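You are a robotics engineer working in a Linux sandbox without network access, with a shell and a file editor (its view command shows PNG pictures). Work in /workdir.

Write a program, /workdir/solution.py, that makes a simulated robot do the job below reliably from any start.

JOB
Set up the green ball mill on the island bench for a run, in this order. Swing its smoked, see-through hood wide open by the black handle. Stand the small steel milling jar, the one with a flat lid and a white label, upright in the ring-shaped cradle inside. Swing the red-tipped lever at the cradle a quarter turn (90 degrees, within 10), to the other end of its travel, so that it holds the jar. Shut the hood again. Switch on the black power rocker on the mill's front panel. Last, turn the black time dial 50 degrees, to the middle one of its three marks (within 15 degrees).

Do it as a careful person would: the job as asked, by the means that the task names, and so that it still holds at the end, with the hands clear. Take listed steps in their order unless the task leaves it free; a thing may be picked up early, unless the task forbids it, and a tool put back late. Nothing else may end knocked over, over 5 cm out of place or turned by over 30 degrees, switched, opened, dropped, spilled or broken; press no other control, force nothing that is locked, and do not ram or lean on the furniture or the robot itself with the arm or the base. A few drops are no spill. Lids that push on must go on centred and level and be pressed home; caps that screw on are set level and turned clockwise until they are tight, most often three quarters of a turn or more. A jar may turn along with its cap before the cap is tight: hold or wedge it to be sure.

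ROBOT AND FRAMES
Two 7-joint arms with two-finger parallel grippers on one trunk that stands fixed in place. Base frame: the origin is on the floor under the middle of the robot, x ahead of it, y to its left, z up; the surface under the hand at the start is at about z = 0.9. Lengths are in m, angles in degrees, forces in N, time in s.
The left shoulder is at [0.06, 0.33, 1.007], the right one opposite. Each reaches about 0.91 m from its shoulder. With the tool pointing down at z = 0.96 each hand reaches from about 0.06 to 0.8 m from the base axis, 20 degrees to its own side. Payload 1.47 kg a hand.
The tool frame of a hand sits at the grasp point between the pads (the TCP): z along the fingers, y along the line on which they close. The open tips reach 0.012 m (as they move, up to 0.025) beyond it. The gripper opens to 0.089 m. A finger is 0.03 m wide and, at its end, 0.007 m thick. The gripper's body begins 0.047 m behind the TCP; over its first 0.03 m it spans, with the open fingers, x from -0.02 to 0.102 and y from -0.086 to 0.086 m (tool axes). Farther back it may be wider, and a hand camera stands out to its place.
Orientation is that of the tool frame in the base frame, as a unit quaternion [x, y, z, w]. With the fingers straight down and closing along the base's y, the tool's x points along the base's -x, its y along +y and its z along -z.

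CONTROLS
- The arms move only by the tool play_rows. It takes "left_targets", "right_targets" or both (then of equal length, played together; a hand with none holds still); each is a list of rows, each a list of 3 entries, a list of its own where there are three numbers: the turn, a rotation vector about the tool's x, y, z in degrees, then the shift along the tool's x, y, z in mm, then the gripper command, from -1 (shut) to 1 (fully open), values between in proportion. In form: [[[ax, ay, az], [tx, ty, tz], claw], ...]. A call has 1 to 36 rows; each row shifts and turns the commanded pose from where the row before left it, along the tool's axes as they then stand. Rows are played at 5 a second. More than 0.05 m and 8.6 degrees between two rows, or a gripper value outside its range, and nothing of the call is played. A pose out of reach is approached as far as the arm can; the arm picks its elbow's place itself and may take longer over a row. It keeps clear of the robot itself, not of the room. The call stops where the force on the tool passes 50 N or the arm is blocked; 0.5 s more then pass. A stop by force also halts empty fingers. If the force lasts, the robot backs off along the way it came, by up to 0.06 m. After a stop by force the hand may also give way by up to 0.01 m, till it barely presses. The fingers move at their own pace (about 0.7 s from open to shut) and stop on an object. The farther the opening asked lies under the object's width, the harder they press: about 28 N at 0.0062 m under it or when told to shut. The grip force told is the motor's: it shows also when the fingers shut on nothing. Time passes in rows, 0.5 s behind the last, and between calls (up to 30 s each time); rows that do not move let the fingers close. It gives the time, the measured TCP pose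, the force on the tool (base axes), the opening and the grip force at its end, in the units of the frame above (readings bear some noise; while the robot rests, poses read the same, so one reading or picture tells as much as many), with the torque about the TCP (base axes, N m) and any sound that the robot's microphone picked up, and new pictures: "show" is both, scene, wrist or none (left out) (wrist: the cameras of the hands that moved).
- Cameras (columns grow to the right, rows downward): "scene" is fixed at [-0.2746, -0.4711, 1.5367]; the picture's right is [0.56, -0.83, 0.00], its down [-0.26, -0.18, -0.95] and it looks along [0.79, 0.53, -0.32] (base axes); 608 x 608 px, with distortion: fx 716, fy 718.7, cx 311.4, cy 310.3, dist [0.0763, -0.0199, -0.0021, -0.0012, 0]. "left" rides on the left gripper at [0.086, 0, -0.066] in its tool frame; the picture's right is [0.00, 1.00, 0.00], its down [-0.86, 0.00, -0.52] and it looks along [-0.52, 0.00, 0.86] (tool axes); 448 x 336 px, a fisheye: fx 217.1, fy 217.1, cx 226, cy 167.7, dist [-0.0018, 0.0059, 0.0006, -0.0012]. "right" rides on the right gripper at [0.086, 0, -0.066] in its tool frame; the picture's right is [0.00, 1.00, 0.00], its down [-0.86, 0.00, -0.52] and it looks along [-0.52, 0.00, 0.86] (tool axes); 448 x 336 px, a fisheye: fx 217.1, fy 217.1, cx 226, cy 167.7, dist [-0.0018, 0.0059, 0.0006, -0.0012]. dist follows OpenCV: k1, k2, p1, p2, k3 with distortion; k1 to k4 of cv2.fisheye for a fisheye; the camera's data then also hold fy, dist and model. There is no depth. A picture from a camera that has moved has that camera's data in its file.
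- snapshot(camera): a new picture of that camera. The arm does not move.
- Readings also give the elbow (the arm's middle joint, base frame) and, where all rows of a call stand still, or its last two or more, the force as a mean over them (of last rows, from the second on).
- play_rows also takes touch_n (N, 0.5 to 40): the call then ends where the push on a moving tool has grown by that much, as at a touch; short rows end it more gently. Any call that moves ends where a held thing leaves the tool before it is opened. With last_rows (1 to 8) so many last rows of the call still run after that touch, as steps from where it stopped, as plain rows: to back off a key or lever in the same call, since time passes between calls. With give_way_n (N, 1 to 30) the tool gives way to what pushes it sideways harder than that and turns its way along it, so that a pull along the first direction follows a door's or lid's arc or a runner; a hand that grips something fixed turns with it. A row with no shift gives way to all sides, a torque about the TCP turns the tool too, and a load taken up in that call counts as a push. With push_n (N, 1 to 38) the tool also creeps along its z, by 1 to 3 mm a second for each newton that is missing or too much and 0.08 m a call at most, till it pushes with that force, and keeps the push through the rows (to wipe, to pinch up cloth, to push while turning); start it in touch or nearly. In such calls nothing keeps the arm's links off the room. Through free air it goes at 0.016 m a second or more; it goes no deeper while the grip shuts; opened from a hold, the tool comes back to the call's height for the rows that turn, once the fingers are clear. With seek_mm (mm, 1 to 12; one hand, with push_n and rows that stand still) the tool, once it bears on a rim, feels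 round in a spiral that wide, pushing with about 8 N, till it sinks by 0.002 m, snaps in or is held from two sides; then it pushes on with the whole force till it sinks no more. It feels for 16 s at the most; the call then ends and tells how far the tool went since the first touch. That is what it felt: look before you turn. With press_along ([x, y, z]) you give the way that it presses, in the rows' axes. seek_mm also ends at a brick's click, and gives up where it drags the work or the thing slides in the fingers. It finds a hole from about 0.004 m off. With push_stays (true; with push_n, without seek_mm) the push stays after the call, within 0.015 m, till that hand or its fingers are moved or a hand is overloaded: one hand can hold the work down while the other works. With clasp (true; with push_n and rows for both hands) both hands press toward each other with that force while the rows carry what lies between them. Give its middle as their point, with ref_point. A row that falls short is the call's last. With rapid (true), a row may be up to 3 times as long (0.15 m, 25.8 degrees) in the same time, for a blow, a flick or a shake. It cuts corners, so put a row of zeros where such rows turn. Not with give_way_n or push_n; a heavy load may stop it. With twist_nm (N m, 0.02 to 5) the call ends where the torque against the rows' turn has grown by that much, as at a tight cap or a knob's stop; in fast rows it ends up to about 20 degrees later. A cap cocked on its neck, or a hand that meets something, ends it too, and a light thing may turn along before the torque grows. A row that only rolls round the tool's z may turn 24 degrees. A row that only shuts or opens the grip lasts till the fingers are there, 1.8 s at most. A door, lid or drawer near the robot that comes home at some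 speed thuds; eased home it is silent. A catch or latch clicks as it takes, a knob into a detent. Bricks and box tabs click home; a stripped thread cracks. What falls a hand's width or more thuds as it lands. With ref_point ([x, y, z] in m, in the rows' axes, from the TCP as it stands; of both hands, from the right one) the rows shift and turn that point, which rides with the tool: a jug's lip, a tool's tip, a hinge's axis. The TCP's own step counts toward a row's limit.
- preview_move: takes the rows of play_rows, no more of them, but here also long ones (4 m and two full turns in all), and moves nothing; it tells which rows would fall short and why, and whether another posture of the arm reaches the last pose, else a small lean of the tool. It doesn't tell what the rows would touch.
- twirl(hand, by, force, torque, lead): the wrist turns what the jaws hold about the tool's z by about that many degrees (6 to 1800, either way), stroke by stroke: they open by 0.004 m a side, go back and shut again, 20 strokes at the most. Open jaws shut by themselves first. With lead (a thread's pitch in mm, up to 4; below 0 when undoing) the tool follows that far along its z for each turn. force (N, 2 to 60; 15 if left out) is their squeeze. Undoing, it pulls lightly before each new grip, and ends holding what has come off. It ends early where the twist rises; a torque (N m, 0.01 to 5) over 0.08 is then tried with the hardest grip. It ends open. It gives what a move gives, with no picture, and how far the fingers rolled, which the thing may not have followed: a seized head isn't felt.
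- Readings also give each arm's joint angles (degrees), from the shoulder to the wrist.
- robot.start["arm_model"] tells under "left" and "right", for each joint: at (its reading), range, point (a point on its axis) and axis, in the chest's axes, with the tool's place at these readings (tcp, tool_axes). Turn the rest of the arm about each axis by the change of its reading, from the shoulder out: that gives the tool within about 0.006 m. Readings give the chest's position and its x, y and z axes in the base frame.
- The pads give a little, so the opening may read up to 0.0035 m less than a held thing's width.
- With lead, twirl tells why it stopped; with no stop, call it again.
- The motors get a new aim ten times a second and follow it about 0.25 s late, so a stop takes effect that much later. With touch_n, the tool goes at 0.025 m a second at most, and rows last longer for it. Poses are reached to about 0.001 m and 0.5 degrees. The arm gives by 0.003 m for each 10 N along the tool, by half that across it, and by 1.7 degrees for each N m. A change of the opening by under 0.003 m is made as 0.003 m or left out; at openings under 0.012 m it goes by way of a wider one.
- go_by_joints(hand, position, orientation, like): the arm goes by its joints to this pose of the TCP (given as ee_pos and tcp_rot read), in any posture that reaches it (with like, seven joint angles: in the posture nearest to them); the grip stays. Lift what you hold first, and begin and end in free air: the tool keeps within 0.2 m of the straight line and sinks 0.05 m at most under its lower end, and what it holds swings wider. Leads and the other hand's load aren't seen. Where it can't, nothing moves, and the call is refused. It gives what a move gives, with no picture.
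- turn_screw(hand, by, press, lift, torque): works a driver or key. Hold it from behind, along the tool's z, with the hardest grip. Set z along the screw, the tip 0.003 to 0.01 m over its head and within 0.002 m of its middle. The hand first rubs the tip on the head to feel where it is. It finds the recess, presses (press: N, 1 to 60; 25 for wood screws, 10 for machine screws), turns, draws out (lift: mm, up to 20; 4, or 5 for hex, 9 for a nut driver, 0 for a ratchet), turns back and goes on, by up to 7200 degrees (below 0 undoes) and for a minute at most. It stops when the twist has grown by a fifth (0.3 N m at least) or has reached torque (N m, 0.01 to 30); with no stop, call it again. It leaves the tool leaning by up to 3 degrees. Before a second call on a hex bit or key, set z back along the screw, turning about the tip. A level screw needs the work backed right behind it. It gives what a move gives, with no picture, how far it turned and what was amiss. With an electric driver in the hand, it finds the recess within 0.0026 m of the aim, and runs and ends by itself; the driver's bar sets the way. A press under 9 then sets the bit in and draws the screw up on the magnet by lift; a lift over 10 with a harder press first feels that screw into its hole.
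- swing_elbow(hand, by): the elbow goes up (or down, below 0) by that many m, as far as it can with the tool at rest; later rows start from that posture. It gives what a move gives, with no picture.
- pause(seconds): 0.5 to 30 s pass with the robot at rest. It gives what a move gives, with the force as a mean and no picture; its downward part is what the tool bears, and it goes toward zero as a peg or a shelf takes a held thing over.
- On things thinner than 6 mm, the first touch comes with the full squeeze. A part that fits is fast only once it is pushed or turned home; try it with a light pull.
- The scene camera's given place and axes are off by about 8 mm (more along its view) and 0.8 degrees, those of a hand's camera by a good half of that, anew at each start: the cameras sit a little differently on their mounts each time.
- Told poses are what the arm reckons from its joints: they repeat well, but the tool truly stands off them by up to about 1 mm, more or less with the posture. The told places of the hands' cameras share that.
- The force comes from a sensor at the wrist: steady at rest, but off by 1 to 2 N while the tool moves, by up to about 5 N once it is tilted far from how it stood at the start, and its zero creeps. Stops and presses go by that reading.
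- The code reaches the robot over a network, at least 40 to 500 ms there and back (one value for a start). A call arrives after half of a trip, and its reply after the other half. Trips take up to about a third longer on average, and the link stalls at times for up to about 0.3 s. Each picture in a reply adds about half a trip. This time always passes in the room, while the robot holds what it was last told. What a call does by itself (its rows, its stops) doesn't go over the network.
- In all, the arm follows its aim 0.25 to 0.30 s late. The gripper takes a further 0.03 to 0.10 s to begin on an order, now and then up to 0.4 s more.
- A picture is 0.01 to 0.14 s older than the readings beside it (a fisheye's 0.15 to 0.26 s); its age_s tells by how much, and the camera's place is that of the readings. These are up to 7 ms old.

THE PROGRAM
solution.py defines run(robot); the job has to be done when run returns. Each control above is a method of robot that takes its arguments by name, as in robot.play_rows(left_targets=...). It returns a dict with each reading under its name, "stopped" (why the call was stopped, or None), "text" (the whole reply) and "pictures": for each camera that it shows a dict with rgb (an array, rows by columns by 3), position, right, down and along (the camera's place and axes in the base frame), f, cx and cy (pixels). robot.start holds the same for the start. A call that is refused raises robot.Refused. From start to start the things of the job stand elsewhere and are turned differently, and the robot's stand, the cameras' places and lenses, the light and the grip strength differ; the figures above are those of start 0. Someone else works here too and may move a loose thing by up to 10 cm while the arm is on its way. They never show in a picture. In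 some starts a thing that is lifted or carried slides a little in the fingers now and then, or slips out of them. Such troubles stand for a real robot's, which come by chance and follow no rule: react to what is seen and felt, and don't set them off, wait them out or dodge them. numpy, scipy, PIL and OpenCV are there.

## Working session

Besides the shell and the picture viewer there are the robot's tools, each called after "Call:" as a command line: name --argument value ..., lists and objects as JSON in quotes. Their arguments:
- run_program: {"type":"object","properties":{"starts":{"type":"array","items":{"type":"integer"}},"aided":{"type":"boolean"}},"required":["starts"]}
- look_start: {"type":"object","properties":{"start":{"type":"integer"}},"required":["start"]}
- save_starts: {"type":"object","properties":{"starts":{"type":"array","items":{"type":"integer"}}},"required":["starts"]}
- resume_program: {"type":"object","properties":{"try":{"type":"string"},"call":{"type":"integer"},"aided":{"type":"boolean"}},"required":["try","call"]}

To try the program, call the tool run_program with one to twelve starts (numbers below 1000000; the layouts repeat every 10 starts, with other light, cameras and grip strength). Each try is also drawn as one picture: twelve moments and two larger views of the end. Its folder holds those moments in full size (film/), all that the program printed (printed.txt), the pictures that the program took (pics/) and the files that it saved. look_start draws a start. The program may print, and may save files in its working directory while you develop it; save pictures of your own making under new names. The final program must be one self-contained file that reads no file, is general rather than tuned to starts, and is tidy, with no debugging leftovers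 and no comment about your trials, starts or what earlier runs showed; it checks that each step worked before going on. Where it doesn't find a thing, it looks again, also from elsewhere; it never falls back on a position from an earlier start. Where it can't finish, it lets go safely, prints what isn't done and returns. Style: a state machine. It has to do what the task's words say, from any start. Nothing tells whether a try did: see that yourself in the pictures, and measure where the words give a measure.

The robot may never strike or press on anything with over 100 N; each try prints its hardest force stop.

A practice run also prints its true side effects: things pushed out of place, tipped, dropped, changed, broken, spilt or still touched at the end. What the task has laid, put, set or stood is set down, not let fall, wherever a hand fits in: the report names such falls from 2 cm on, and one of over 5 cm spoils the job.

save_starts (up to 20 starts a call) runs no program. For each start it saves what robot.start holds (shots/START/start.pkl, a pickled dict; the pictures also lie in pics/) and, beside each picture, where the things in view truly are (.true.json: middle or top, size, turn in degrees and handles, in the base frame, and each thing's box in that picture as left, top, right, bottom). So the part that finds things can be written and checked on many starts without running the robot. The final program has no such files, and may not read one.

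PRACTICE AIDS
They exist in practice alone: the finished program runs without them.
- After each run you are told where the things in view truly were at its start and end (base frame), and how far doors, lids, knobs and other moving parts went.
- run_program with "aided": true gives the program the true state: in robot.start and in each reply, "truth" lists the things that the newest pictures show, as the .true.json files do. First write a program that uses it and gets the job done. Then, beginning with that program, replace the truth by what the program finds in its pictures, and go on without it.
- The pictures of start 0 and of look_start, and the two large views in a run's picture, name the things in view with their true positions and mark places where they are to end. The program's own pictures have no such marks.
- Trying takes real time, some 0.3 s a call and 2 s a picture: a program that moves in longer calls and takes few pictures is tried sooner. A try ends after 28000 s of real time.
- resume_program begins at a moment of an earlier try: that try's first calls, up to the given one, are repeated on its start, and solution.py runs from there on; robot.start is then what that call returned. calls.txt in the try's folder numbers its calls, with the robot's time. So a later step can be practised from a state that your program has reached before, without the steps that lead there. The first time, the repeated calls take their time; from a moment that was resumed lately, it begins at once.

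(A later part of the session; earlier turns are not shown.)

```bash
cd /workdir; wc -l solution.py; sed -n 1,420p solution.py
```

```text
1278 solution.py
"""Set up the ball mill for a run: hood, jar, lever, hood, power rocker, time dial.

The hand cameras do all the looking. The mill is found by the edges of its front
panel, seen from several sides, which also tells how the camera sits on its mount.
From then on poses are in the mill's frame: the origin is the middle of the hood's
hinge, x runs from the front panel to the back, y to the left and z up.
Lengths are in m, angles in degrees, forces in N.
"""
from collections import Counter, namedtuple
from enum import Enum
from itertools import product

import cv2
import numpy as np
from scipy.ndimage import gaussian_filter1d
from scipy.optimize import least_squares
from scipy.spatial.transform import Rotation

# ---------------------------------------------------------------- geometry

X, Y, Z = np.eye(3)
Pose = namedtuple("Pose", "position axes")
Outline = namedtuple("Outline", "points tangents outward")
Jar = namedtuple("Jar", "middle axis")  # the axis runs from the foot to the lid
Grip = namedtuple("Grip", "pitch yaw opening")


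def vec(*values):
    return np.array(values, float)


def unit(v):
    return v / (np.linalg.norm(v, axis=-1, keepdims=True) + 1e-12)


def dot(a, b):
    return np.sum(a * b, axis=-1)


def ramp(value, low, high):
    return np.clip((value - low) / (high - low), 0, 1)


def rot(axis, angle):
    return Rotation.from_rotvec(axis * np.radians(angle)).as_matrix()


def turn_between(a, b):
    """Rotation vector in degrees that takes axes a to axes b, in the axes a."""
    return Rotation.from_matrix(a.T @ b).as_rotvec(degrees=True)


def aim(pitch, yaw=0.0, roll=0.0):
    """Tool axes with the fingers pitched down from +x; at roll 0 the camera is on top."""
    return rot(Z, yaw) @ rot(Y, pitch) @ np.column_stack([Z, -Y, X]) @ rot(Z, roll)


def backed(pose, distance, up=0.0):
    return Pose(pose.position - distance * pose.axes[:, 2] + up * Z, pose.axes)


def cut_up(way, step, turn):
    """The poses of a way, with more between them so that no step or turn is longer."""
    poses = way[:1]
    for start, end in zip(way, way[1:]):
        shift, twist = end.position - start.position, turn_between(start.axes, end.axes)
        count = max(1, int(np.ceil(max(np.linalg.norm(shift) / step, np.linalg.norm(twist) / turn))))
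        poses += [Pose(start.position + share * shift, start.axes @ rot(twist, share))
                  for share in np.arange(1, count + 1) / count]
    return poses


def in_frame(frame, pose):
    """A pose of the base frame as seen from frame = (x, y, z, yaw)."""
    axes = rot(Z, frame[3])
    return Pose((pose.position - frame[:3]) @ axes, axes.T @ pose.axes)


def grid(*ranges):
    return np.stack(np.meshgrid(*ranges, indexing="ij"), -1).reshape(-1, len(ranges))


def circle(middle, radius, a, b, count):
    angles = np.linspace(0, 2 * np.pi, count, endpoint=False)[:, None]
    radial = np.cos(angles) * a + np.sin(angles) * b
    return Outline(middle + radius * radial, np.cos(angles) * b - np.sin(angles) * a, radial)


def segment(start, end, outward, count):
    points = np.linspace(start, end, count + 2)[1:-1]
    return Outline(points, np.tile(unit(end - start), (count, 1)), np.tile(outward, (count, 1)))


def joined(outlines):
    return Outline(*map(np.concatenate, zip(*outlines)))


def picked(outline, which):
    return Outline(*(part[which] for part in outline))


# ---------------------------------------------------------------- the things' build

BENCH_HEIGHT = 0.9  # base frame, roughly
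BENCH_Z, DECK_Z = -0.14, -0.01
BENCH_EDGE_X, MILL_FOOT_X, DECK_FRONT_X, MILL_HALF_WIDTH = -0.42, -0.293, -0.225, 0.21

PANEL_SLOPE = 31.1
PANEL_MIDDLE = vec(-0.263, 0, -0.062)
PANEL_RIGHT, PANEL_UP, PANEL_OUT = -Y, rot(Y, PANEL_SLOPE) @ Z, rot(Y, PANEL_SLOPE) @ -X

HANDLE = vec(-0.25, 0, 0.06)
HANDLE_WIDTHS = (0.006, 0.014)  # what the jaws read on it
HOOD_OPEN = 80.0

CRADLE = vec(-0.122, 0, 0.004)  # middle of its floor
CRADLE_DEPTH, CRADLE_RADIUS, CRADLE_WALL = 0.030, 0.023, 0.008
LEVER_PIVOT = vec(-0.122, -0.05, 0.071)
LEVER_SET = 90.0

DIAL_RIGHT, DIAL_HEIGHT, DIAL_WIDTHS, DIAL_TURN = 0.11, 0.022, (0.018, 0.028), 50.0
ROCKER_RIGHT, ROCKER_ON_UP, ROCKER_HEIGHT = -0.10, 0.016, 0.011

PAINT_TINT = vec(-0.081, 0.095, -0.014)  # of the mill's green against the bench, in log red, green and blue

JAR_HEIGHT, JAR_RADIUS, JAR_WIDTHS = 0.058, 0.021, (0.034, 0.062)
LID_WIDTH = 0.0415  # the jaws read more than this across the lid, and less across the body
JAR_SEAM = 0.0095  # along the axis, from the middle
JAR_PARTS = ((-0.028, 0.0135, 0.019), (0.0135, 0.0285, 0.021))  # body and lid as they show: from, to, radius

# Boxes (low corner, high corner) that the hand stays out of while the hood is open.
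KEEP_OUT = np.array([
    [(-1.000, -1.000, -1.000), (1.000, 1.000, BENCH_Z)],   # bench
    [(-0.275, 0.085, -0.072), (-0.250, 0.115, -0.035)],    # rocker
    [(-0.290, -0.185, -0.075), (-0.250, -0.095, -0.038)],  # dial and start button
    [(-0.153, -0.031, -0.010), (-0.030, 0.031, 0.035)],    # cradle
    [(-0.186, -0.060, -0.010), (-0.108, -0.040, 0.079)],   # lever
    [(-0.018, -0.175, -0.010), (0.100, 0.175, 0.100)],     # open hood
    [(-0.042, -0.175, 0.100), (0.100, 0.175, 0.260)],
    [(-0.242, 0.340, -0.140), (0.100, 0.700, -0.050)],     # press on the left: base,
    [(-0.190, 0.385, -0.140), (0.100, 0.700, 0.400)],      # frame,
    [(-0.278, 0.425, -0.130), (-0.240, 0.590, -0.055)],    # valve and gauge,
    [(-0.140, 0.340, -0.050), (0.100, 0.380, 0.090)],      # and the pump's slanting rod
    [(-0.220, 0.345, 0.060), (-0.130, 0.375, 0.170)],
    [(-0.295, 0.345, 0.130), (-0.200, 0.375, 0.235)],
    [(-0.300, -0.700, -0.140), (0.100, -0.360, 0.200)],    # balance on the right
])

FULL_OPENING = 0.089
FINGER_HALF_WIDTH = 0.015


def on_panel(right, up, out):
    return (PANEL_MIDDLE + np.multiply.outer(right, PANEL_RIGHT)
            + np.multiply.outer(up, PANEL_UP) + np.multiply.outer(out, PANEL_OUT))


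def panel_rectangle(half_width, bottom, top, out, sign, counts):
    """A rectangle on the panel; 'outward' points to its brighter side."""
    corners = [on_panel(r * half_width, u, out) for r, u in ((-1, bottom), (1, bottom), (1, top), (-1, top))]
    normals = (-PANEL_UP, PANEL_RIGHT, PANEL_UP, -PANEL_RIGHT)
    return joined(segment(corners[i], corners[(i + 1) % 4], sign * normals[i], counts[i % 2]) for i in range(4))


PANEL_EDGES = joined([panel_rectangle(0.0598, -0.0112, 0.0147, 0.0041, -1, (20, 6)),    # display
                      panel_rectangle(0.2002, -0.0515, 0.0551, 0.0016, 1, (36, 12))])   # dark face


def tip_reach(opening):
    """How far the finger tips stand out beyond the grasp point."""
    return 0.025 - 0.013 * (opening / FULL_OPENING) ** 3


def hand_points(opening):
    """Points all over the gripper, in the tool frame."""
    tip = tip_reach(opening)
    fingers = [(x, side * (opening / 2 + bulge), tip - back)
               for x in (-FINGER_HALF_WIDTH, FINGER_HALF_WIDTH) for side in (-1, 1)
               for back, bulge in ((0, 0.007), (0.015, 0.010), (0.03, 0.016), (0.045, 0.026), (0.06, 0.036))]
    body = grid((-0.02, 0.02), np.linspace(-1, 1, 7) * (opening / 4 + 0.064), (-0.047, -0.077, -0.11))
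    camera = grid((0.05, 0.08, 0.115), (-0.03, 0, 0.03), (-0.047, -0.075, -0.10))
    back = grid((-0.058,), (-0.03, 0, 0.03), (-0.075, -0.115))
    wrist = [circle(-behind * Z, 0.05, X, Y, 8).points for behind in (0.15, 0.19, 0.23)]
    return np.vstack([fingers, body, camera, back, *wrist])


def room_at(points):
    """How far each point is from the bench, the mill and its neighbours."""
    x, y, z = points.T
    mill = np.max([(points - PANEL_MIDDLE) @ PANEL_OUT - 0.003, np.abs(y) - MILL_HALF_WIDTH,
                   z - DECK_Z, MILL_FOOT_X - x], axis=0)
    boxes = np.maximum(KEEP_OUT[:, 0] - points[:, None], points[:, None] - KEEP_OUT[:, 1]).max(-1)
    return np.minimum(mill, boxes.min(-1))


def room_for_hand(way, opening):
    """The least room that the hand has on its way through these poses."""
    points = hand_points(opening)
    return min(room_at(pose.position + points @ pose.axes.T).min() for pose in cut_up(way, 0.02, 12))


def over_deck(point):
    return (point[..., 0] > DECK_FRONT_X) & (np.abs(point[..., 1]) < MILL_HALF_WIDTH)


def support_under(point):
    """The height of the cradle's rim, the deck or the bench, whichever lies under the point."""
    on_rim = np.linalg.norm(point[..., :2] - CRADLE[:2], axis=-1) < CRADLE_RADIUS + CRADLE_WALL
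    return np.where(on_rim, CRADLE[2] + CRADLE_DEPTH, np.where(over_deck(point), DECK_Z, BENCH_Z))


# ---------------------------------------------------------------- pictures

class View:
    """One fisheye picture of a hand camera, with the place it was taken from."""

    def __init__(self, picture, tool, opening):
        self.rgb = np.asarray(picture["rgb"], np.float32)
        self.log = cv2.GaussianBlur(np.log(self.rgb + 8), (0, 0), 0.9)
        self.focal = vec(picture["f"], picture.get("fy", picture["f"]))
        self.centre = vec(picture["cx"], picture["cy"])
        self.distortion = np.r_[picture["dist"][3::-1], 1.0]
        axes = np.column_stack([picture["right"], picture["down"], picture["along"]])
        self.told = Pose(vec(*picture["position"]), Rotation.from_matrix(axes).as_matrix())
        self.tool, self.opening = tool, opening

    def place(self, frame, mount):
        """Express the view in a frame; mount is the camera's shift and turn (radians) on the hand."""
        position, axes = self.told
        camera = Pose(position + axes @ mount[:3], axes @ Rotation.from_rotvec(mount[3:]).as_matrix())
        self.eye, self.axes = in_frame(frame, camera)
        self.hand = in_frame(frame, self.tool)
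        return self

    def project(self, points):
        local = (points - self.eye) @ self.axes
        across = np.hypot(local[..., 0], local[..., 1]) + 1e-12
        angle = np.arctan2(across, local[..., 2])
        scale = angle * np.polyval(self.distortion, angle * angle) / across
        return local[..., :2] * scale[..., None] * self.focal + self.centre

    def sees(self, points):
        """Which points lie in the picture and not behind the gripper."""
        pixels = self.project(points)
        seen = (np.all((pixels > 4) & (pixels < vec(*self.rgb.shape[1::-1]) - 5), axis=-1)
                & (np.linalg.norm((pixels - self.centre) / self.focal, axis=-1) < 1.02))
        eye = (self.eye - self.hand.position) @ self.hand.axes
        rays = (points - self.eye) @ self.hand.axes
        for face in (FINGER_HALF_WIDTH + 0.002, 0, -FINGER_HALF_WIDTH):
            share = (face - eye[0]) / np.minimum(rays[..., 0], -1e-9)
            aside = np.abs(eye[1] + share * rays[..., 1]) - self.opening / 2
            behind = tip_reach(self.opening) + 0.003 - eye[2] - share * rays[..., 2]
            finger = (behind > 0) & (aside > -0.002) & (aside < 0.009 + 0.55 * behind)
            seen &= ~((share < 1) & (finger | (eye[2] + share * rays[..., 2] < -0.04)))
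        return seen

    @staticmethod
    def read(image, pixels):
        flat = pixels.reshape(-1, 2).astype(np.float32)
        padded = np.pad(flat, ((0, -len(flat) % 1024), (0, 0))).reshape(-1, 1024, 2)
        values = cv2.remap(image, padded, None, cv2.INTER_LINEAR, borderMode=cv2.BORDER_REPLICATE)
        return values.reshape(-1, 3)[:len(flat)].reshape(pixels.shape[:-1] + (3,))

    def colour(self, points):
        """Logarithm of red, green and blue where the points show."""
        return self.read(self.log, self.project(points))

    def brightness(self, points):
        return self.colour(points).mean(-1)

    def edges(self, outline, reach, brighter_outside):
        """Look across an outline for the nearest strong edges, up to reach pixels away.

        Gives their pixels, the directions of search, and where an edge was found.
        """
        pixels = self.project(outline.points)
        along = unit(self.project(outline.points + 1e-4 * outline.tangents) - pixels)
        normal = along[:, ::-1] * (-1, 1)
        normal *= np.sign(dot(normal, self.project(outline.points + 1e-4 * outline.outward) - pixels))[:, None]
        steps = np.arange(-reach - 1, reach + 1.01, 0.25)
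        track = pixels[:, None] + normal[:, None] * steps[:, None]
        profile = np.mean([self.read(self.rgb, track + k * along[:, None]) for k in (-1, 0, 1)], axis=0)
        slope = 4 * gaussian_filter1d(profile, 3, axis=1, order=1, mode="nearest")
        strength = slope.mean(-1) if brighter_outside else np.sqrt(np.mean(slope ** 2, axis=-1))
        best = 4 + (strength * np.exp(-0.5 * (steps / reach) ** 2))[:, 4:-4].argmax(1)
        rows = np.arange(len(best))
        best += np.stack([strength[rows, best + k] for k in range(-3, 4)]).argmax(0) - 3
        before, peak, after = (strength[rows, best + k] for k in (-1, 0, 1))
        shift = steps[best] + 0.125 * (before - after) / np.minimum(before - 2 * peak + after, -1e-6)
        found = (peak >= before) & (peak >= after) & (peak > 0.8 + 0.015 * profile.mean((1, 2)))
        return pixels + normal * shift[:, None], normal, found & self.sees(outline.points)


# ---------------------------------------------------------------- seeing the mill

def search_mill(view):
    """Rough frame of the mill from one picture, and how well the panel matches (0 to 1)."""
    view.place(np.zeros(4), np.zeros(6))
    sparse = picked(PANEL_EDGES, slice(None, None, 2))
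    origins = grid(np.arange(0.55, 0.95, 0.006), np.arange(-0.4, 0.35, 0.006), [BENCH_HEIGHT - BENCH_Z])
    best = (0.0, None)
    for yaw in np.arange(-24, 25, 3):
        axes = rot(Z, yaw)
        display = origins + axes @ PANEL_MIDDLE
        contrast = view.brightness(display) - view.brightness(display - axes @ PANEL_UP * 0.03)
        likely = origins[(contrast > 0.3) & view.sees(display)]
        if len(likely):
            points, step = likely[:, None] + sparse.points @ axes.T, 0.006 * sparse.outward @ axes.T
            rise = view.brightness(points + step) - view.brightness(points - step)
            scores = (np.tanh(rise / 0.4) * view.sees(points)).mean(1)
            if scores.max() > best[0]:
                best = (scores.max(), np.r_[likely[scores.argmax()], yaw])
    return best[1], best[0]


def fit_panel(views, frame, mount, frame_known=False):
    """Adjust the mill's frame and the camera's mount till the panel's edges fit all views.

    Gives both, and the share of the edges that agree in the worst view.
    """
    expected = np.r_[frame if frame_known else (*frame[:2], BENCH_HEIGHT - BENCH_Z, frame[3]), np.zeros(7)]
    spread = np.r_[(1e-4, 1e-4, 1e-4, 0.01) if frame_known else (0.1, 0.1, 0.004, 20),
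                   0.004, 0.004, 0.008, 0.012, 0.012, 0.012, 1.0]
    values = np.r_[frame, mount, 0.0]

    def misses(trial, sightings):
        return [(dot(view.place(trial[:4], trial[4:10]).project(PANEL_EDGES.points) - pixels, normal)
                 - trial[10])[found] for view, (pixels, normal, found) in zip(views, sightings)]

    for reach in (14, 8, 4, 2, 2):
        sightings = [view.place(values[:4], values[4:10]).edges(PANEL_EDGES, reach, True) for view in views]
        scale = reach / 4

        def residuals(trial):
            miss = np.concatenate(misses(trial, sightings))
            return np.r_[miss / (1 + (miss / scale) ** 2) ** 0.375, (trial - expected) / spread]

        values = least_squares(residuals, values, x_scale=np.minimum(spread, 1)).x
    shares = [np.sum(np.abs(miss) < 1) / max(view.sees(PANEL_EDGES.points).sum(), 60)
              for view, miss in zip(views, misses(values, sightings))]
    return values[:4], values[4:10], min(shares)


def hood_angle(view):
    """The hood's angle by its black handle, or None if the handle doesn't show."""
    angles = np.arange(-4, HOOD_OPEN + 4, 0.25)
    bar = HANDLE + np.outer(np.linspace(-0.03, 0.03, 13), Y)
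    points = np.array([bar @ rot(Y, angle).T for angle in angles])
    beside = 0.0075 * unit(np.cross(points - view.eye, Y))
    inside = np.mean([view.brightness(points + k * beside) for k in (-0.3, 0, 0.3)], axis=0)
    darker = np.minimum(view.brightness(points + beside), view.brightness(points - beside)) - inside
    scores = (np.tanh(darker / 0.25) * view.sees(points)).mean(1)
    return angles[scores.argmax()] if scores.max() > 0.2 else None


def lever_angle(view):
    """The lever's angle by its red tip, or None if no red shows."""
    angles = np.arange(-30, 121, 1.0)
    arm = np.outer(np.linspace(0.040, 0.054, 8), -X)
    colour = view.colour(np.array([LEVER_PIVOT + arm @ rot(Z, -angle).T for angle in angles]))
    red = ramp(colour[..., 0] - colour[..., 1], 0.3, 0.6).mean(1)
    return np.average(angles, weights=red) if red.sum() > 8 else None


def empty_cradle(view):
    """The middle of the cradle's floor, or None unless its open ring is seen."""
    middle = CRADLE.copy()
    for reach in (6, 3, 2):
        ring = circle(middle + CRADLE_DEPTH * Z, CRADLE_RADIUS, X, Y, 48)
        pixels, normal, found = view.edges(ring, reach, True)
        if found.sum() < 24:
            return None
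        fit = least_squares(lambda s: dot(view.project(ring.points + (*s, 0)) - pixels, normal)[found],
                            np.zeros(2), loss="soft_l1", f_scale=0.5, x_scale=0.001)
        middle[:2] += fit.x
    return middle if np.sum(np.abs(fit.fun) < 1.2) > 28 else None


def display_lit(view):
    """Whether there is writing on the display, as there is while the power is on."""
    spots = grid(np.linspace(-0.05, 0.05, 80), np.linspace(-0.006, 0.010, 14))
    values = view.brightness(on_panel(spots[:, 0], spots[:, 1], 0.004))
    return np.mean(values < np.percentile(values, 75) - 0.25) > 0.04


def pointer_angle(view):
    """The angle of the dial's white line, clockwise from the middle mark, or None."""
    steps = np.arange(-0.0115, 0.0116, 0.0004)
    right, up = np.meshgrid(steps, steps)
    values = view.brightness(on_panel(DIAL_RIGHT + right, up, DIAL_HEIGHT))
    on_knob = np.hypot(right, up) < 0.0115
    dark, bright = np.median(values[on_knob]), values[np.hypot(right, up) < 0.008].max()
    if bright - dark < 0.4:
        return None
    labels = cv2.connectedComponents((on_knob & (values > (dark + bright) / 2)).astype(np.uint8))[1]
    line = np.column_stack([right.ravel(), up.ravel()])[(labels == labels[values == bright][0]).ravel()]
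    if len(line) < 10:
        return None
    direction = np.linalg.eigh(np.cov(line.T))[1][:, 1]
    return np.degrees(np.arctan2(*direction * np.sign(direction @ line.mean(0))))


def bench_colour(views):
    """The bench's usual colour in front of the mill, as this camera renders it."""
    spots = grid(np.linspace(BENCH_EDGE_X + 0.02, MILL_FOOT_X - 0.04, 8), np.linspace(-0.2, 0.3, 40), [BENCH_Z])
    return np.median(np.vstack([view.colour(spots)[view.sees(spots)] for view in views]), axis=0)


# ---------------------------------------------------------------- seeing the jar

def hits_jar(jar, eye, points):
    """Whether the sight lines through the points meet the jar."""
    rays, start = unit(points - eye), eye - jar.middle
    rate = rays @ jar.axis
    rate = np.where(np.abs(rate) < 1e-6, 1e-6, rate)
    flat_rays, flat_start = rays - np.outer(rate, jar.axis), start - (start @ jar.axis) * jar.axis
    nearest = -(flat_rays @ flat_start) / (dot(flat_rays, flat_rays) + 1e-12)
    hit = np.zeros(len(points), bool)
    for low, high, radius in JAR_PARTS:
        ends = (vec(low, high)[:, None] - start @ jar.axis) / rate
```

```bash
cd /workdir; sed -n 420,860p solution.py
```

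```text
        ends = (vec(low, high)[:, None] - start @ jar.axis) / rate
        closest = flat_start + np.clip(nearest, ends.min(0), ends.max(0))[:, None] * flat_rays
        hit |= np.linalg.norm(closest, axis=1) < radius
    return hit


def jar_outline(jar, eye):
    """The jar's silhouette as seen from the eye."""
    offset = eye - jar.middle
    side = unit(np.cross(jar.axis, offset))
    front = np.cross(side, jar.axis)
    pieces = []
    for low, high, radius in JAR_PARTS:
        ends = jar.middle + low * jar.axis, jar.middle + high * jar.axis
        pieces += [circle(end, radius, side, front, 36) for end in ends]
        lean = radius / (offset @ front + 1e-9)
        for sign in (-1, 1) if lean < 1 else ():
            radial = lean * front + sign * np.sqrt(1 - lean ** 2) * side
            pieces.append(segment(ends[0] + radius * radial, ends[1] + radius * radial, radial,
                                  int((high - low) / 0.004)))
    points, tangents, _ = joined(pieces)
    across = unit(np.cross(tangents, points - eye))
    left, right = (hits_jar(jar, eye, points + sign * 2e-4 * across) for sign in (1, -1))
    return picked(Outline(points, tangents, np.where(left[:, None], -across, across)), left != right)


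def steel_look(colour, bench):
    """Whether a colour may be steel's, which mirrors the mill's paint; how green it is, and how bright."""
    relative = colour - bench
    level = relative.mean(-1)
    tint = relative - level[..., None]
    green = tint @ PAINT_TINT / (PAINT_TINT @ PAINT_TINT)
    other_tint = np.linalg.norm(tint - green.clip(0, 1)[..., None] * PAINT_TINT, axis=-1)
    return ramp(other_tint, 0.17, 0.09) * ramp(level, -1.45, -1.1), green, level


def grey_top(view, middles, axis, bench):
    """Whether the top of a jar at these places would be grey, as steel is where it mirrors the ceiling."""
    spots = (JAR_HEIGHT / 2 * Z + circle(0, 0.012, X, Y, 5).points if stands(axis)
             else (JAR_RADIUS - 0.002) * Z + np.outer(np.linspace(-0.02, 0.02, 5), axis))
    steel, green, _ = steel_look(view.colour(middles[..., None, :] + spots), bench)
    return (steel * ramp(green, 0.75, 0.4)).mean(-1)


def face_contrast(view, middles):
    """Points round the top face of standing jars, and whether an even face ends at each."""
    tops, rim = middles[:, None] + JAR_HEIGHT / 2 * Z, circle(0, 1, X, Y, 16).points
    inside, outside = (view.colour(tops + radius * rim) for radius in (0.015, 0.025))
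    even = ramp(np.linalg.norm(inside - view.colour(tops), axis=-1), 0.2, 0.08)
    return tops + 0.025 * rim, even * ramp(np.linalg.norm(outside - inside, axis=-1), 0.04, 0.2)


def silhouette_contrast(view, middles, axis, bench):
    """Points round the silhouette of lying jars, and whether steel ends at each."""
    sight = unit(middles - view.eye)[:, None]
    side = unit(np.cross(axis, sight))
    depth, lengthwise = np.cross(side, axis), np.cross(sight, side)
    lengthwise *= np.sign(lengthwise @ axis)[..., None]
    squash = dot(depth, lengthwise)[..., None]
    angles = np.linspace(0, np.pi, 9)[:, None]
    points, outward = [], []
    for sign in (-1, 1):
        rim = np.cos(angles) * side + sign * np.sign(squash) * np.sin(angles) * depth
        points += [sign * JAR_HEIGHT / 2 * axis + JAR_RADIUS * rim,
                   np.outer((-0.015, 0, 0.015), axis) + sign * JAR_RADIUS * side]
        outward += [unit(np.cos(angles) * np.abs(squash) * side + sign * np.sin(angles) * lengthwise),
                    np.repeat(sign * side, 3, axis=1)]
    points, outward = middles[:, None] + np.concatenate(points, 1), np.concatenate(outward, 1)
    inside, outside = (steel_look(view.colour(points + k * outward), bench) for k in (-0.0035, 0.0035))
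    return points, inside[0] * np.max([1 - outside[0], ramp(outside[1] - inside[1], 0.25, 0.6),
                                       ramp(outside[2] - inside[2], 0.03, 0.16)], axis=0)


def match_jar(views, middles, axis, bench):
    """How well a jar along this axis matches at each of many places."""
    match = in_sight = 0
    for view in views:
        points, contrast = (face_contrast(view, middles) if stands(axis)
                            else silhouette_contrast(view, middles, axis, bench))
        seen = view.sees(points) & ~behind_mill(view.eye, points)
        match += (contrast * seen).mean(1) * grey_top(view, middles, axis, bench)
        in_sight += seen.mean(1)
    return match / (in_sight + 0.3)


def behind_mill(eye, points):
    """Whether the mill's body lies between the eye and the points."""
    normals = np.array([PANEL_OUT, Y, -Y, Z, X])
    limits = vec(PANEL_MIDDLE @ PANEL_OUT, MILL_HALF_WIDTH, MILL_HALF_WIDTH, DECK_Z - 0.003, 0.02)
    rates = (points - eye) @ normals.T + 1e-12
    crossings = (limits - normals @ eye) / rates
    return np.where(rates < 0, crossings, 0).max(-1) < np.where(rates > 0, crossings, 1).min(-1).clip(max=1)


def in_cradle(points):
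    return ((np.linalg.norm(points[:, :2] - CRADLE[:2], axis=1) < CRADLE_RADIUS + 0.003)
            & (points[:, 2] < CRADLE[2] + CRADLE_DEPTH + 0.002))


def stands(axis):
    """Whether a jar with this axis stands, on its foot or on its lid."""
    return abs(axis[2]) > 0.7


def rise(axis):
    """How high a resting jar's middle is above what bears it."""
    return JAR_HEIGHT / 2 if stands(axis) else JAR_RADIUS


def likely_places(views, bench):
    """Free places that the last view shows, and where no view rules out a jar by its colour."""
    places = grid(np.arange(BENCH_EDGE_X, -0.02, 0.004), np.arange(-0.30, 0.55, 0.004), [0.0])
    places[:, 2] = support_under(places)
    if any(empty_cradle(view) is not None for view in views):
        places = places[places[:, 2] <= DECK_Z]
    cores = places + 0.025 * Z
    likely = room_at(cores) > 0.012
    for view in views:
        shown = view.sees(cores) & ~behind_mill(view.eye, cores)
        grey = np.maximum(*(grey_top(view, places + rise(axis) * Z, axis, bench) for axis in (X, Z)))
        likely &= np.where(shown, grey > 0.4, view is not views[-1])
    return places[likely]


def search_jar(views, bench):
    """Rough poses of a jar at the few places that match best, standing and lying."""
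    places, found = likely_places(views, bench), []
    for axes in ([Z], [rot(Z, heading) @ X for heading in range(0, 180, 20)]) if len(places) else ():
        middles = places + rise(axes[0]) * Z
        scores = np.array([match_jar(views, middles, axis, bench) for axis in axes])
        for _ in range(6):
            axis, place = np.unravel_index(scores.argmax(), scores.shape)
            if scores[axis, place] > 0.3:
                found.append(Jar(middles[place], axes[axis]))
            scores[:, np.linalg.norm(places - places[place], axis=1) < 0.03] = 0
    return found


def even_top(view, jar):
    """Whether the top of a standing jar shows as one even face."""
    face = np.vstack([circle(jar.middle + JAR_HEIGHT / 2 * Z, radius, X, Y, 12).points
                      for radius in (0.005, 0.010, 0.015)])
    nearness = min(np.linalg.norm(jar.middle - view.eye) / 0.25, 1)  # from close by its shading shows
    return ramp(view.brightness(face).std() * nearness, 0.08, 0.04)


def seam_depth(view, jar):
    """How much darker than its borders the seam under the lid shows on a lying jar."""
    side = unit(np.cross(jar.axis, view.eye - jar.middle))
    arc = circle(jar.middle, JAR_RADIUS, side, np.cross(side, jar.axis), 32).points[4:13]
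    values = view.brightness(arc[:, None] + np.outer(JAR_SEAM + np.linspace(-0.011, 0.011, 45), jar.axis))
    darker = np.minimum(values[:, :-14], values[:, 14:]) - values[:, 7:-7]
    return np.percentile(darker, 25, axis=0).max()


def square_to_seam(views, jar):
    """A lying jar turned a little, so that its seam shows best."""
    turned = [Jar(jar.middle, rot(Z, angle) @ jar.axis) for angle in range(-30, 31, 3)]
    return max(turned, key=lambda trial: sum(seam_depth(view, trial) for view in views))


def likeness(view, jar, edge_share, bench):
    """How much (0 to 1) what shows there is like the jar, given the share of its silhouette that agrees."""
    if stands(jar.axis):
        shape = edge_share * even_top(view, jar)
    else:
        shape = 0.6 * edge_share + 0.4 * ramp(seam_depth(view, jar), 0.02, 0.14)
    return shape * ramp(grey_top(view, jar.middle, jar.axis, bench), 0.1, 0.6)


def fit_jar(views, jar, bench):
    """Shift the jar, and turn a lying one, till its silhouette fits the views.

    Gives the jar and its likeness in each view.
    """
    start = jar = jar if stands(jar.axis) else square_to_seam(views, jar)
    values, spread = np.zeros(4), vec(0.02, 0.02, 1e-4, 1.5)

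    def moved(points, by):
        return (points - start.middle) @ rot(Z, by[3]).T + start.middle + by[:3]

    for reach in (0.006, 0.004, 0.002, 0.002):
        sightings = []
        for view in views:
            outline = jar_outline(jar, view.eye)
            hidden = behind_mill(view.eye, outline.points) | in_cradle(outline.points)
            outline = picked(outline, view.sees(outline.points) & ~hidden)
            size = np.linalg.norm(jar.middle - view.eye) / view.focal[0]
            if len(outline.points) >= 12:
                at_start = (outline.points - jar.middle) @ rot(Z, values[3]) + start.middle
                sightings.append((view, at_start, size, outline, *view.edges(outline, max(reach / size, 2), False)))

        def misses(trial):
            return [dot(view.project(moved(points, trial)) - pixels, normal) * size / 0.001
                    for view, points, size, _, pixels, normal, _ in sightings]

        def residuals(trial):
            miss = np.concatenate([[]] + [m[s[-1]] for m, s in zip(misses(trial), sightings)])
            return np.r_[miss / (1 + (miss / (300 * reach)) ** 2) ** 0.375, trial / spread]

        values = least_squares(residuals, values, x_scale=(0.001, 0.001, 0.001, 1)).x
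        jar = Jar(start.middle + values[:3], rot(Z, values[3]) @ start.axis)
    shares = dict.fromkeys(views, 0.0)
    for miss, (view, _, size, outline, _, _, found) in zip(misses(values), sightings):
        steel = steel_look(view.colour(outline.points - 0.0035 * outline.outward), bench)[0]
        agrees = found * steel * ramp(np.abs(miss) / max(1, 800 * size), 2.2, 0.7)
        shares[view] = likeness(view, jar, agrees.mean(), bench)
    return jar, list(shares.values())


def spot_jar(views, bench):
    """The jar that best explains the views, or None unless each of them bears it out."""
    fits = [fit_jar(views, Jar(jar.middle, sign * jar.axis), bench)
            for jar in search_jar(views, bench) for sign in (1, -1)]
    jar, shares = max(fits, key=lambda fit: np.mean(fit[1]) + 0.06 * fit[0].axis[2], default=(None, [0]))
    return jar if shares[-1] > 0.5 and min(shares) > 0.3 else None


def jar_in_cradle(view, cradle, bench):
    seated = Jar(cradle + JAR_HEIGHT / 2 * Z, Z)
    jar, (share,) = fit_jar([view], seated, bench)
    return share > 0.45 and np.linalg.norm(jar.middle - seated.middle) < 0.007


# ---------------------------------------------------------------- arms

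class Setback(Exception):
    """A step did not go as it should."""


class FellShort(Setback):
    """An arm did not get to its pose."""


class Arm:
    """One arm with its gripper and camera. Poses are in the frame that it is given."""

    def __init__(self, robot, side):
        self.robot, self.side, self.reading = robot, side, robot.start
        self.frame, self.mount = np.zeros(4), np.zeros(6)
        self.opening = self.width

    def told(self, name):
        return self.reading[f"{self.side}_{name}"]

    @property
    def base_pose(self):
        return Pose(vec(*self.told("ee_pos")), Rotation.from_quat(self.told("tcp_rot")).as_matrix())

    @property
    def pose(self):
        return in_frame(self.frame, self.base_pose)

    @property
    def width(self):
        return self.told("width")

    def holds(self, widths):
        return self.opening == 0 and widths[0] < self.width < widths[1]

    def rows(self, poses):
        """The rows that lead from the first pose through the others, and one that stands still."""
        claw = float(np.clip(2 * self.opening / FULL_OPENING - 1, -1, 1))
        rows = [[turn_between(a.axes, b.axes).tolist(), (1000 * (b.position - a.position) @ a.axes).tolist(), claw]
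                for a, b in zip(poses, poses[1:])]
        return {f"{self.side}_targets": rows + [[[0, 0, 0], [0, 0, 0], claw]]}

    def reaches(self, *way):
        poses = cut_up([self.pose, *way], step=0.2, turn=46)
        return "fall short" not in self.robot.preview_move(**self.rows(poses))["text"]

    def move(self, *way, opening=None, step=0.04, turn=8.0, touch=None, since=None):
        """Go through the poses. With touch, end where the push grows by that much, and tell if it did.

        A loaded hand stands off its commanded pose; 'since' then names the pose last commanded.
        """
        self.opening = self.opening if opening is None else opening
        poses = cut_up([since or self.pose, *way], step, turn)
        for first in range(0, len(poses) - 1, 35):
            part = poses[first:first + 36]
            self.reading = self.robot.play_rows(**self.rows(part), **({"touch_n": touch} if touch else {}))
            if self.reading["stopped"] and touch:
                return True
            if self.reading["stopped"]:
                raise Setback(self.reading["stopped"])
            if (np.linalg.norm(self.pose.position - part[-1].position) > 0.015
                    or np.linalg.norm(turn_between(self.pose.axes, part[-1].axes)) > 7):
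                raise FellShort(f"the {self.side} arm fell short of its pose")
        return False

    def go_by_joints(self, goal, like):
        axes = rot(Z, self.frame[3])
        self.reading = self.robot.go_by_joints(
            hand=self.side, position=(self.frame[:3] + axes @ goal.position).tolist(),
            orientation=Rotation.from_matrix(axes @ goal.axes).as_quat().tolist(), like=list(like))
        if self.reading["stopped"]:
            raise Setback(self.reading["stopped"])

    def grip(self, opening):
        self.opening = opening
        self.reading = self.robot.play_rows(**self.rows([]))

    def let_go(self):
        """Open the fingers a little if they hold something, and draw back."""
        if self.holds((0.004, FULL_OPENING)):
            self.grip(self.width + 0.016)
        self.move(backed(self.pose, 0.05), step=0.015)

    def look(self):
        picture = self.robot.snapshot(camera=self.side)["pictures"][self.side]
        return View(picture, self.base_pose, self.width).place(self.frame, self.mount)

    def turn_to(self, goal):
        """Turn in place to these axes; a wide roll goes the way that unwinds the wrist."""
        model = self.robot.start["arm_model"][self.side]
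        unwinding = -np.sign(self.told("joint angles")[6] * np.dot(model["axis"][6], model["tool_axes"][2]))
        position, axes = self.pose
        roll = np.degrees(np.arctan2(goal[:, 0] @ axes[:, 1], goal[:, 0] @ axes[:, 0]))
        if abs(roll) > 90 and np.sign(roll) != unwinding:
            roll += 360 * unwinding
        self.move(Pose(position, axes @ rot(Z, roll / 2)), Pose(position, goal))


# ---------------------------------------------------------------- poses of the work

def handle_grip(angle, open_pitch):
    """The hand on the handle at this angle of the hood: one finger above the bar, one below."""
    axes = aim(20 + (open_pitch - 20) * angle / HOOD_OPEN, 0, -90) @ rot(Y, -12)
    return backed(Pose(rot(Y, angle) @ (HANDLE - 0.005 * Y), axes), 0.012)


def lever_push(angle):
    """The shut fingers with their tips against the lever's red end, at this angle of the lever."""
    pitch, axes = 25, aim(25, 45)
    swing = rot(Z, -angle)
    way = swing @ Y
    lead = 0.007 * abs(way @ axes[:, 1]) + 0.009 * np.tan(np.radians(pitch)) * abs(way @ unit(X + Y))
    lower_edge = LEVER_PIVOT + swing @ vec(-0.05, -0.0075, -0.0045) - lead * way
    return Pose(lower_edge - axes @ vec(-FINGER_HALF_WIDTH, 0, tip_reach(0)), axes)


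def rocker_push(out):
    """The shut fingers with their upper edge over the rocker's 'I' half, this far out of the panel."""
    axes = aim(45)
    return Pose(on_panel(ROCKER_RIGHT, ROCKER_ON_UP, out) - axes @ vec(FINGER_HALF_WIDTH, 0, tip_reach(0)), axes)


def dial_grip(roll):
    return Pose(on_panel(DIAL_RIGHT, 0, DIAL_HEIGHT + 0.009), aim(PANEL_SLOPE, 0, roll))


RAISED = {"left": vec(0.24, 0.46, 1.33), "right": vec(0.26, -0.36, 1.33)}  # these four in the base frame
RIGHT_ASIDE = Pose(vec(0.28, -0.48, 1.31), aim(65, -10))
LEFT_AHEAD = Pose(vec(0.27, 0.08, 1.30), aim(60, -15))
FIRST_LOOKS = [Pose(vec(0.32, -0.12, 1.22), aim(45, yaw)) for yaw in (0, 30, -30)] + [
    Pose(vec(0.34, -0.05, 1.33), aim(55))]

SURVEY_LOOKS = [Pose(vec(-0.35, 0.00, 0.06), aim(42)),
                Pose(vec(-0.36, 0.12, 0.02), aim(18, -15, 25)),
                Pose(vec(-0.34, 0.04, 0.09), aim(45, 30, -20)),
                backed(handle_grip(0, 20), 0.07)]
DECK_LOOKS = [Pose(vec(-0.185, 0.0, 0.135), aim(42, 20)),
              Pose(vec(-0.250, 0.0, 0.110), aim(35, 10))]
JAR_LOOKS = [Pose(vec(-0.32, 0.00, 0.10), aim(48, 15)),
             Pose(vec(-0.34, 0.19, 0.05), aim(45, 35)),
             Pose(vec(-0.37, 0.29, 0.02), aim(40, 45)),
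             Pose(vec(-0.26, 0.13, 0.13), aim(45, 20)),
             Pose(vec(-0.31, -0.12, 0.12), aim(50, -15))]
DIAL_LOOKS = [Pose(on_panel(0.07, 0.02, 0.10), aim(35, -10)), backed(dial_grip(0), 0.045)]
HIGH_IN_FRONT = Pose(vec(-0.31, 0.0, 0.17), aim(45, 10))
LOW_IN_FRONT = Pose(vec(-0.36, 0.16, 0.0), aim(50, 20))
BESIDE_OPEN_HOOD = Pose(vec(-0.17, 0.0, 0.28), aim(30, 0, -70))


# ---------------------------------------------------------------- ways of handling the jar

DECK_SPOT = vec(-0.16, 0.13, DECK_Z)  # a bare place beside the cradle
CARRY_HEIGHT = 0.05  # of the jar's middle above what lies under it
SEATING_YAW = 75  # the fingers then pass beside the lever's hub


def jar_grip(jar, pitch, yaw):
    """The hand on the jar's near end; on a standing one high enough for the fingers to clear the cradle's rim."""
    if stands(jar.axis):
        point = jar.middle + (JAR_HEIGHT / 2 - 0.008) * Z
    else:
        point = jar.middle + 0.003 * Z - 0.012 * (jar.axis @ rot(Z, yaw) @ X) * jar.axis
    return backed(Pose(point, aim(pitch, yaw)), 0.014)


def way_to_jar(jar, pitch, yaw):
    pose = jar_grip(jar, pitch, yaw)
    return [backed(pose, 0.05, up=0.02), backed(pose, 0.03), pose]


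def in_hand(jar, pose):
    """The jar as seen from the tool frame."""
    return Jar((jar.middle - pose.position) @ pose.axes, jar.axis @ pose.axes)


def carrying(held, middle, axes):
    """The hand's pose that puts a held jar's middle there."""
    return Pose(middle - axes @ held.middle, axes)


def way_to_deck(jar, held, grip):
    """The way of a held jar to just above the deck's bare spot. It keeps low, and far from the bench's edge."""
    (x, y, _), low, high = jar.middle, BENCH_Z + CARRY_HEIGHT, DECK_Z + CARRY_HEIGHT
    if over_deck(jar.middle):
        height = high if y > 0.05 else LEVER_PIVOT[2] + CARRY_HEIGHT
        stations = [(x, y, height, grip.yaw), (*DECK_SPOT[:2], height, 45)]
    else:
        lane, corner = MILL_FOOT_X - 0.042, MILL_HALF_WIDTH + 0.05
        stations = [(x, y, low, grip.yaw), (lane, y, low, grip.yaw), (lane, corner, low, 25),
                    (MILL_FOOT_X, corner, low, 30), (MILL_FOOT_X, corner, high, 30)]
    return [carrying(held, vec(*place), aim(grip.pitch, yaw))
            for *place, yaw in stations + [(*DECK_SPOT[:2], high, 45)]]


def way_round(held, pitch, yaw, roll):
    """The way of a held jar above the deck's bare spot as the hand takes up this pitch, yaw and roll."""
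    return [carrying(held, DECK_SPOT + CARRY_HEIGHT * Z, aim(pitch, yaw, share * roll))
            for share in np.linspace(0, 1, 5 if roll else 1)]


def on_deck(held, axes):
    return carrying(held, DECK_SPOT + rise(axes @ held.axis) * Z, axes)


def ranked_grips(jar, pitches, least_room):
    """The grips on the jar that leave the hand this much room, each with its cost, the best first."""
    if stands(jar.axis):
        yaws = np.arange(-35, 96, 5)
    else:
        yaws = (np.degrees(np.arctan2(jar.axis[1], jar.axis[0])) + 60) % 90 + vec(-60, 30)
    ranked = []
    for pitch, yaw in product(pitches, yaws):
        width = JAR_HEIGHT if abs(jar.axis @ rot(Z, yaw) @ Y) > 0.7 else 2 * JAR_RADIUS
        way, options = way_to_jar(jar, pitch, yaw), []
        for spare in (0.036, 0.024, 0.015):
            grip = Grip(pitch, yaw, min(width + spare, FULL_OPENING))
```

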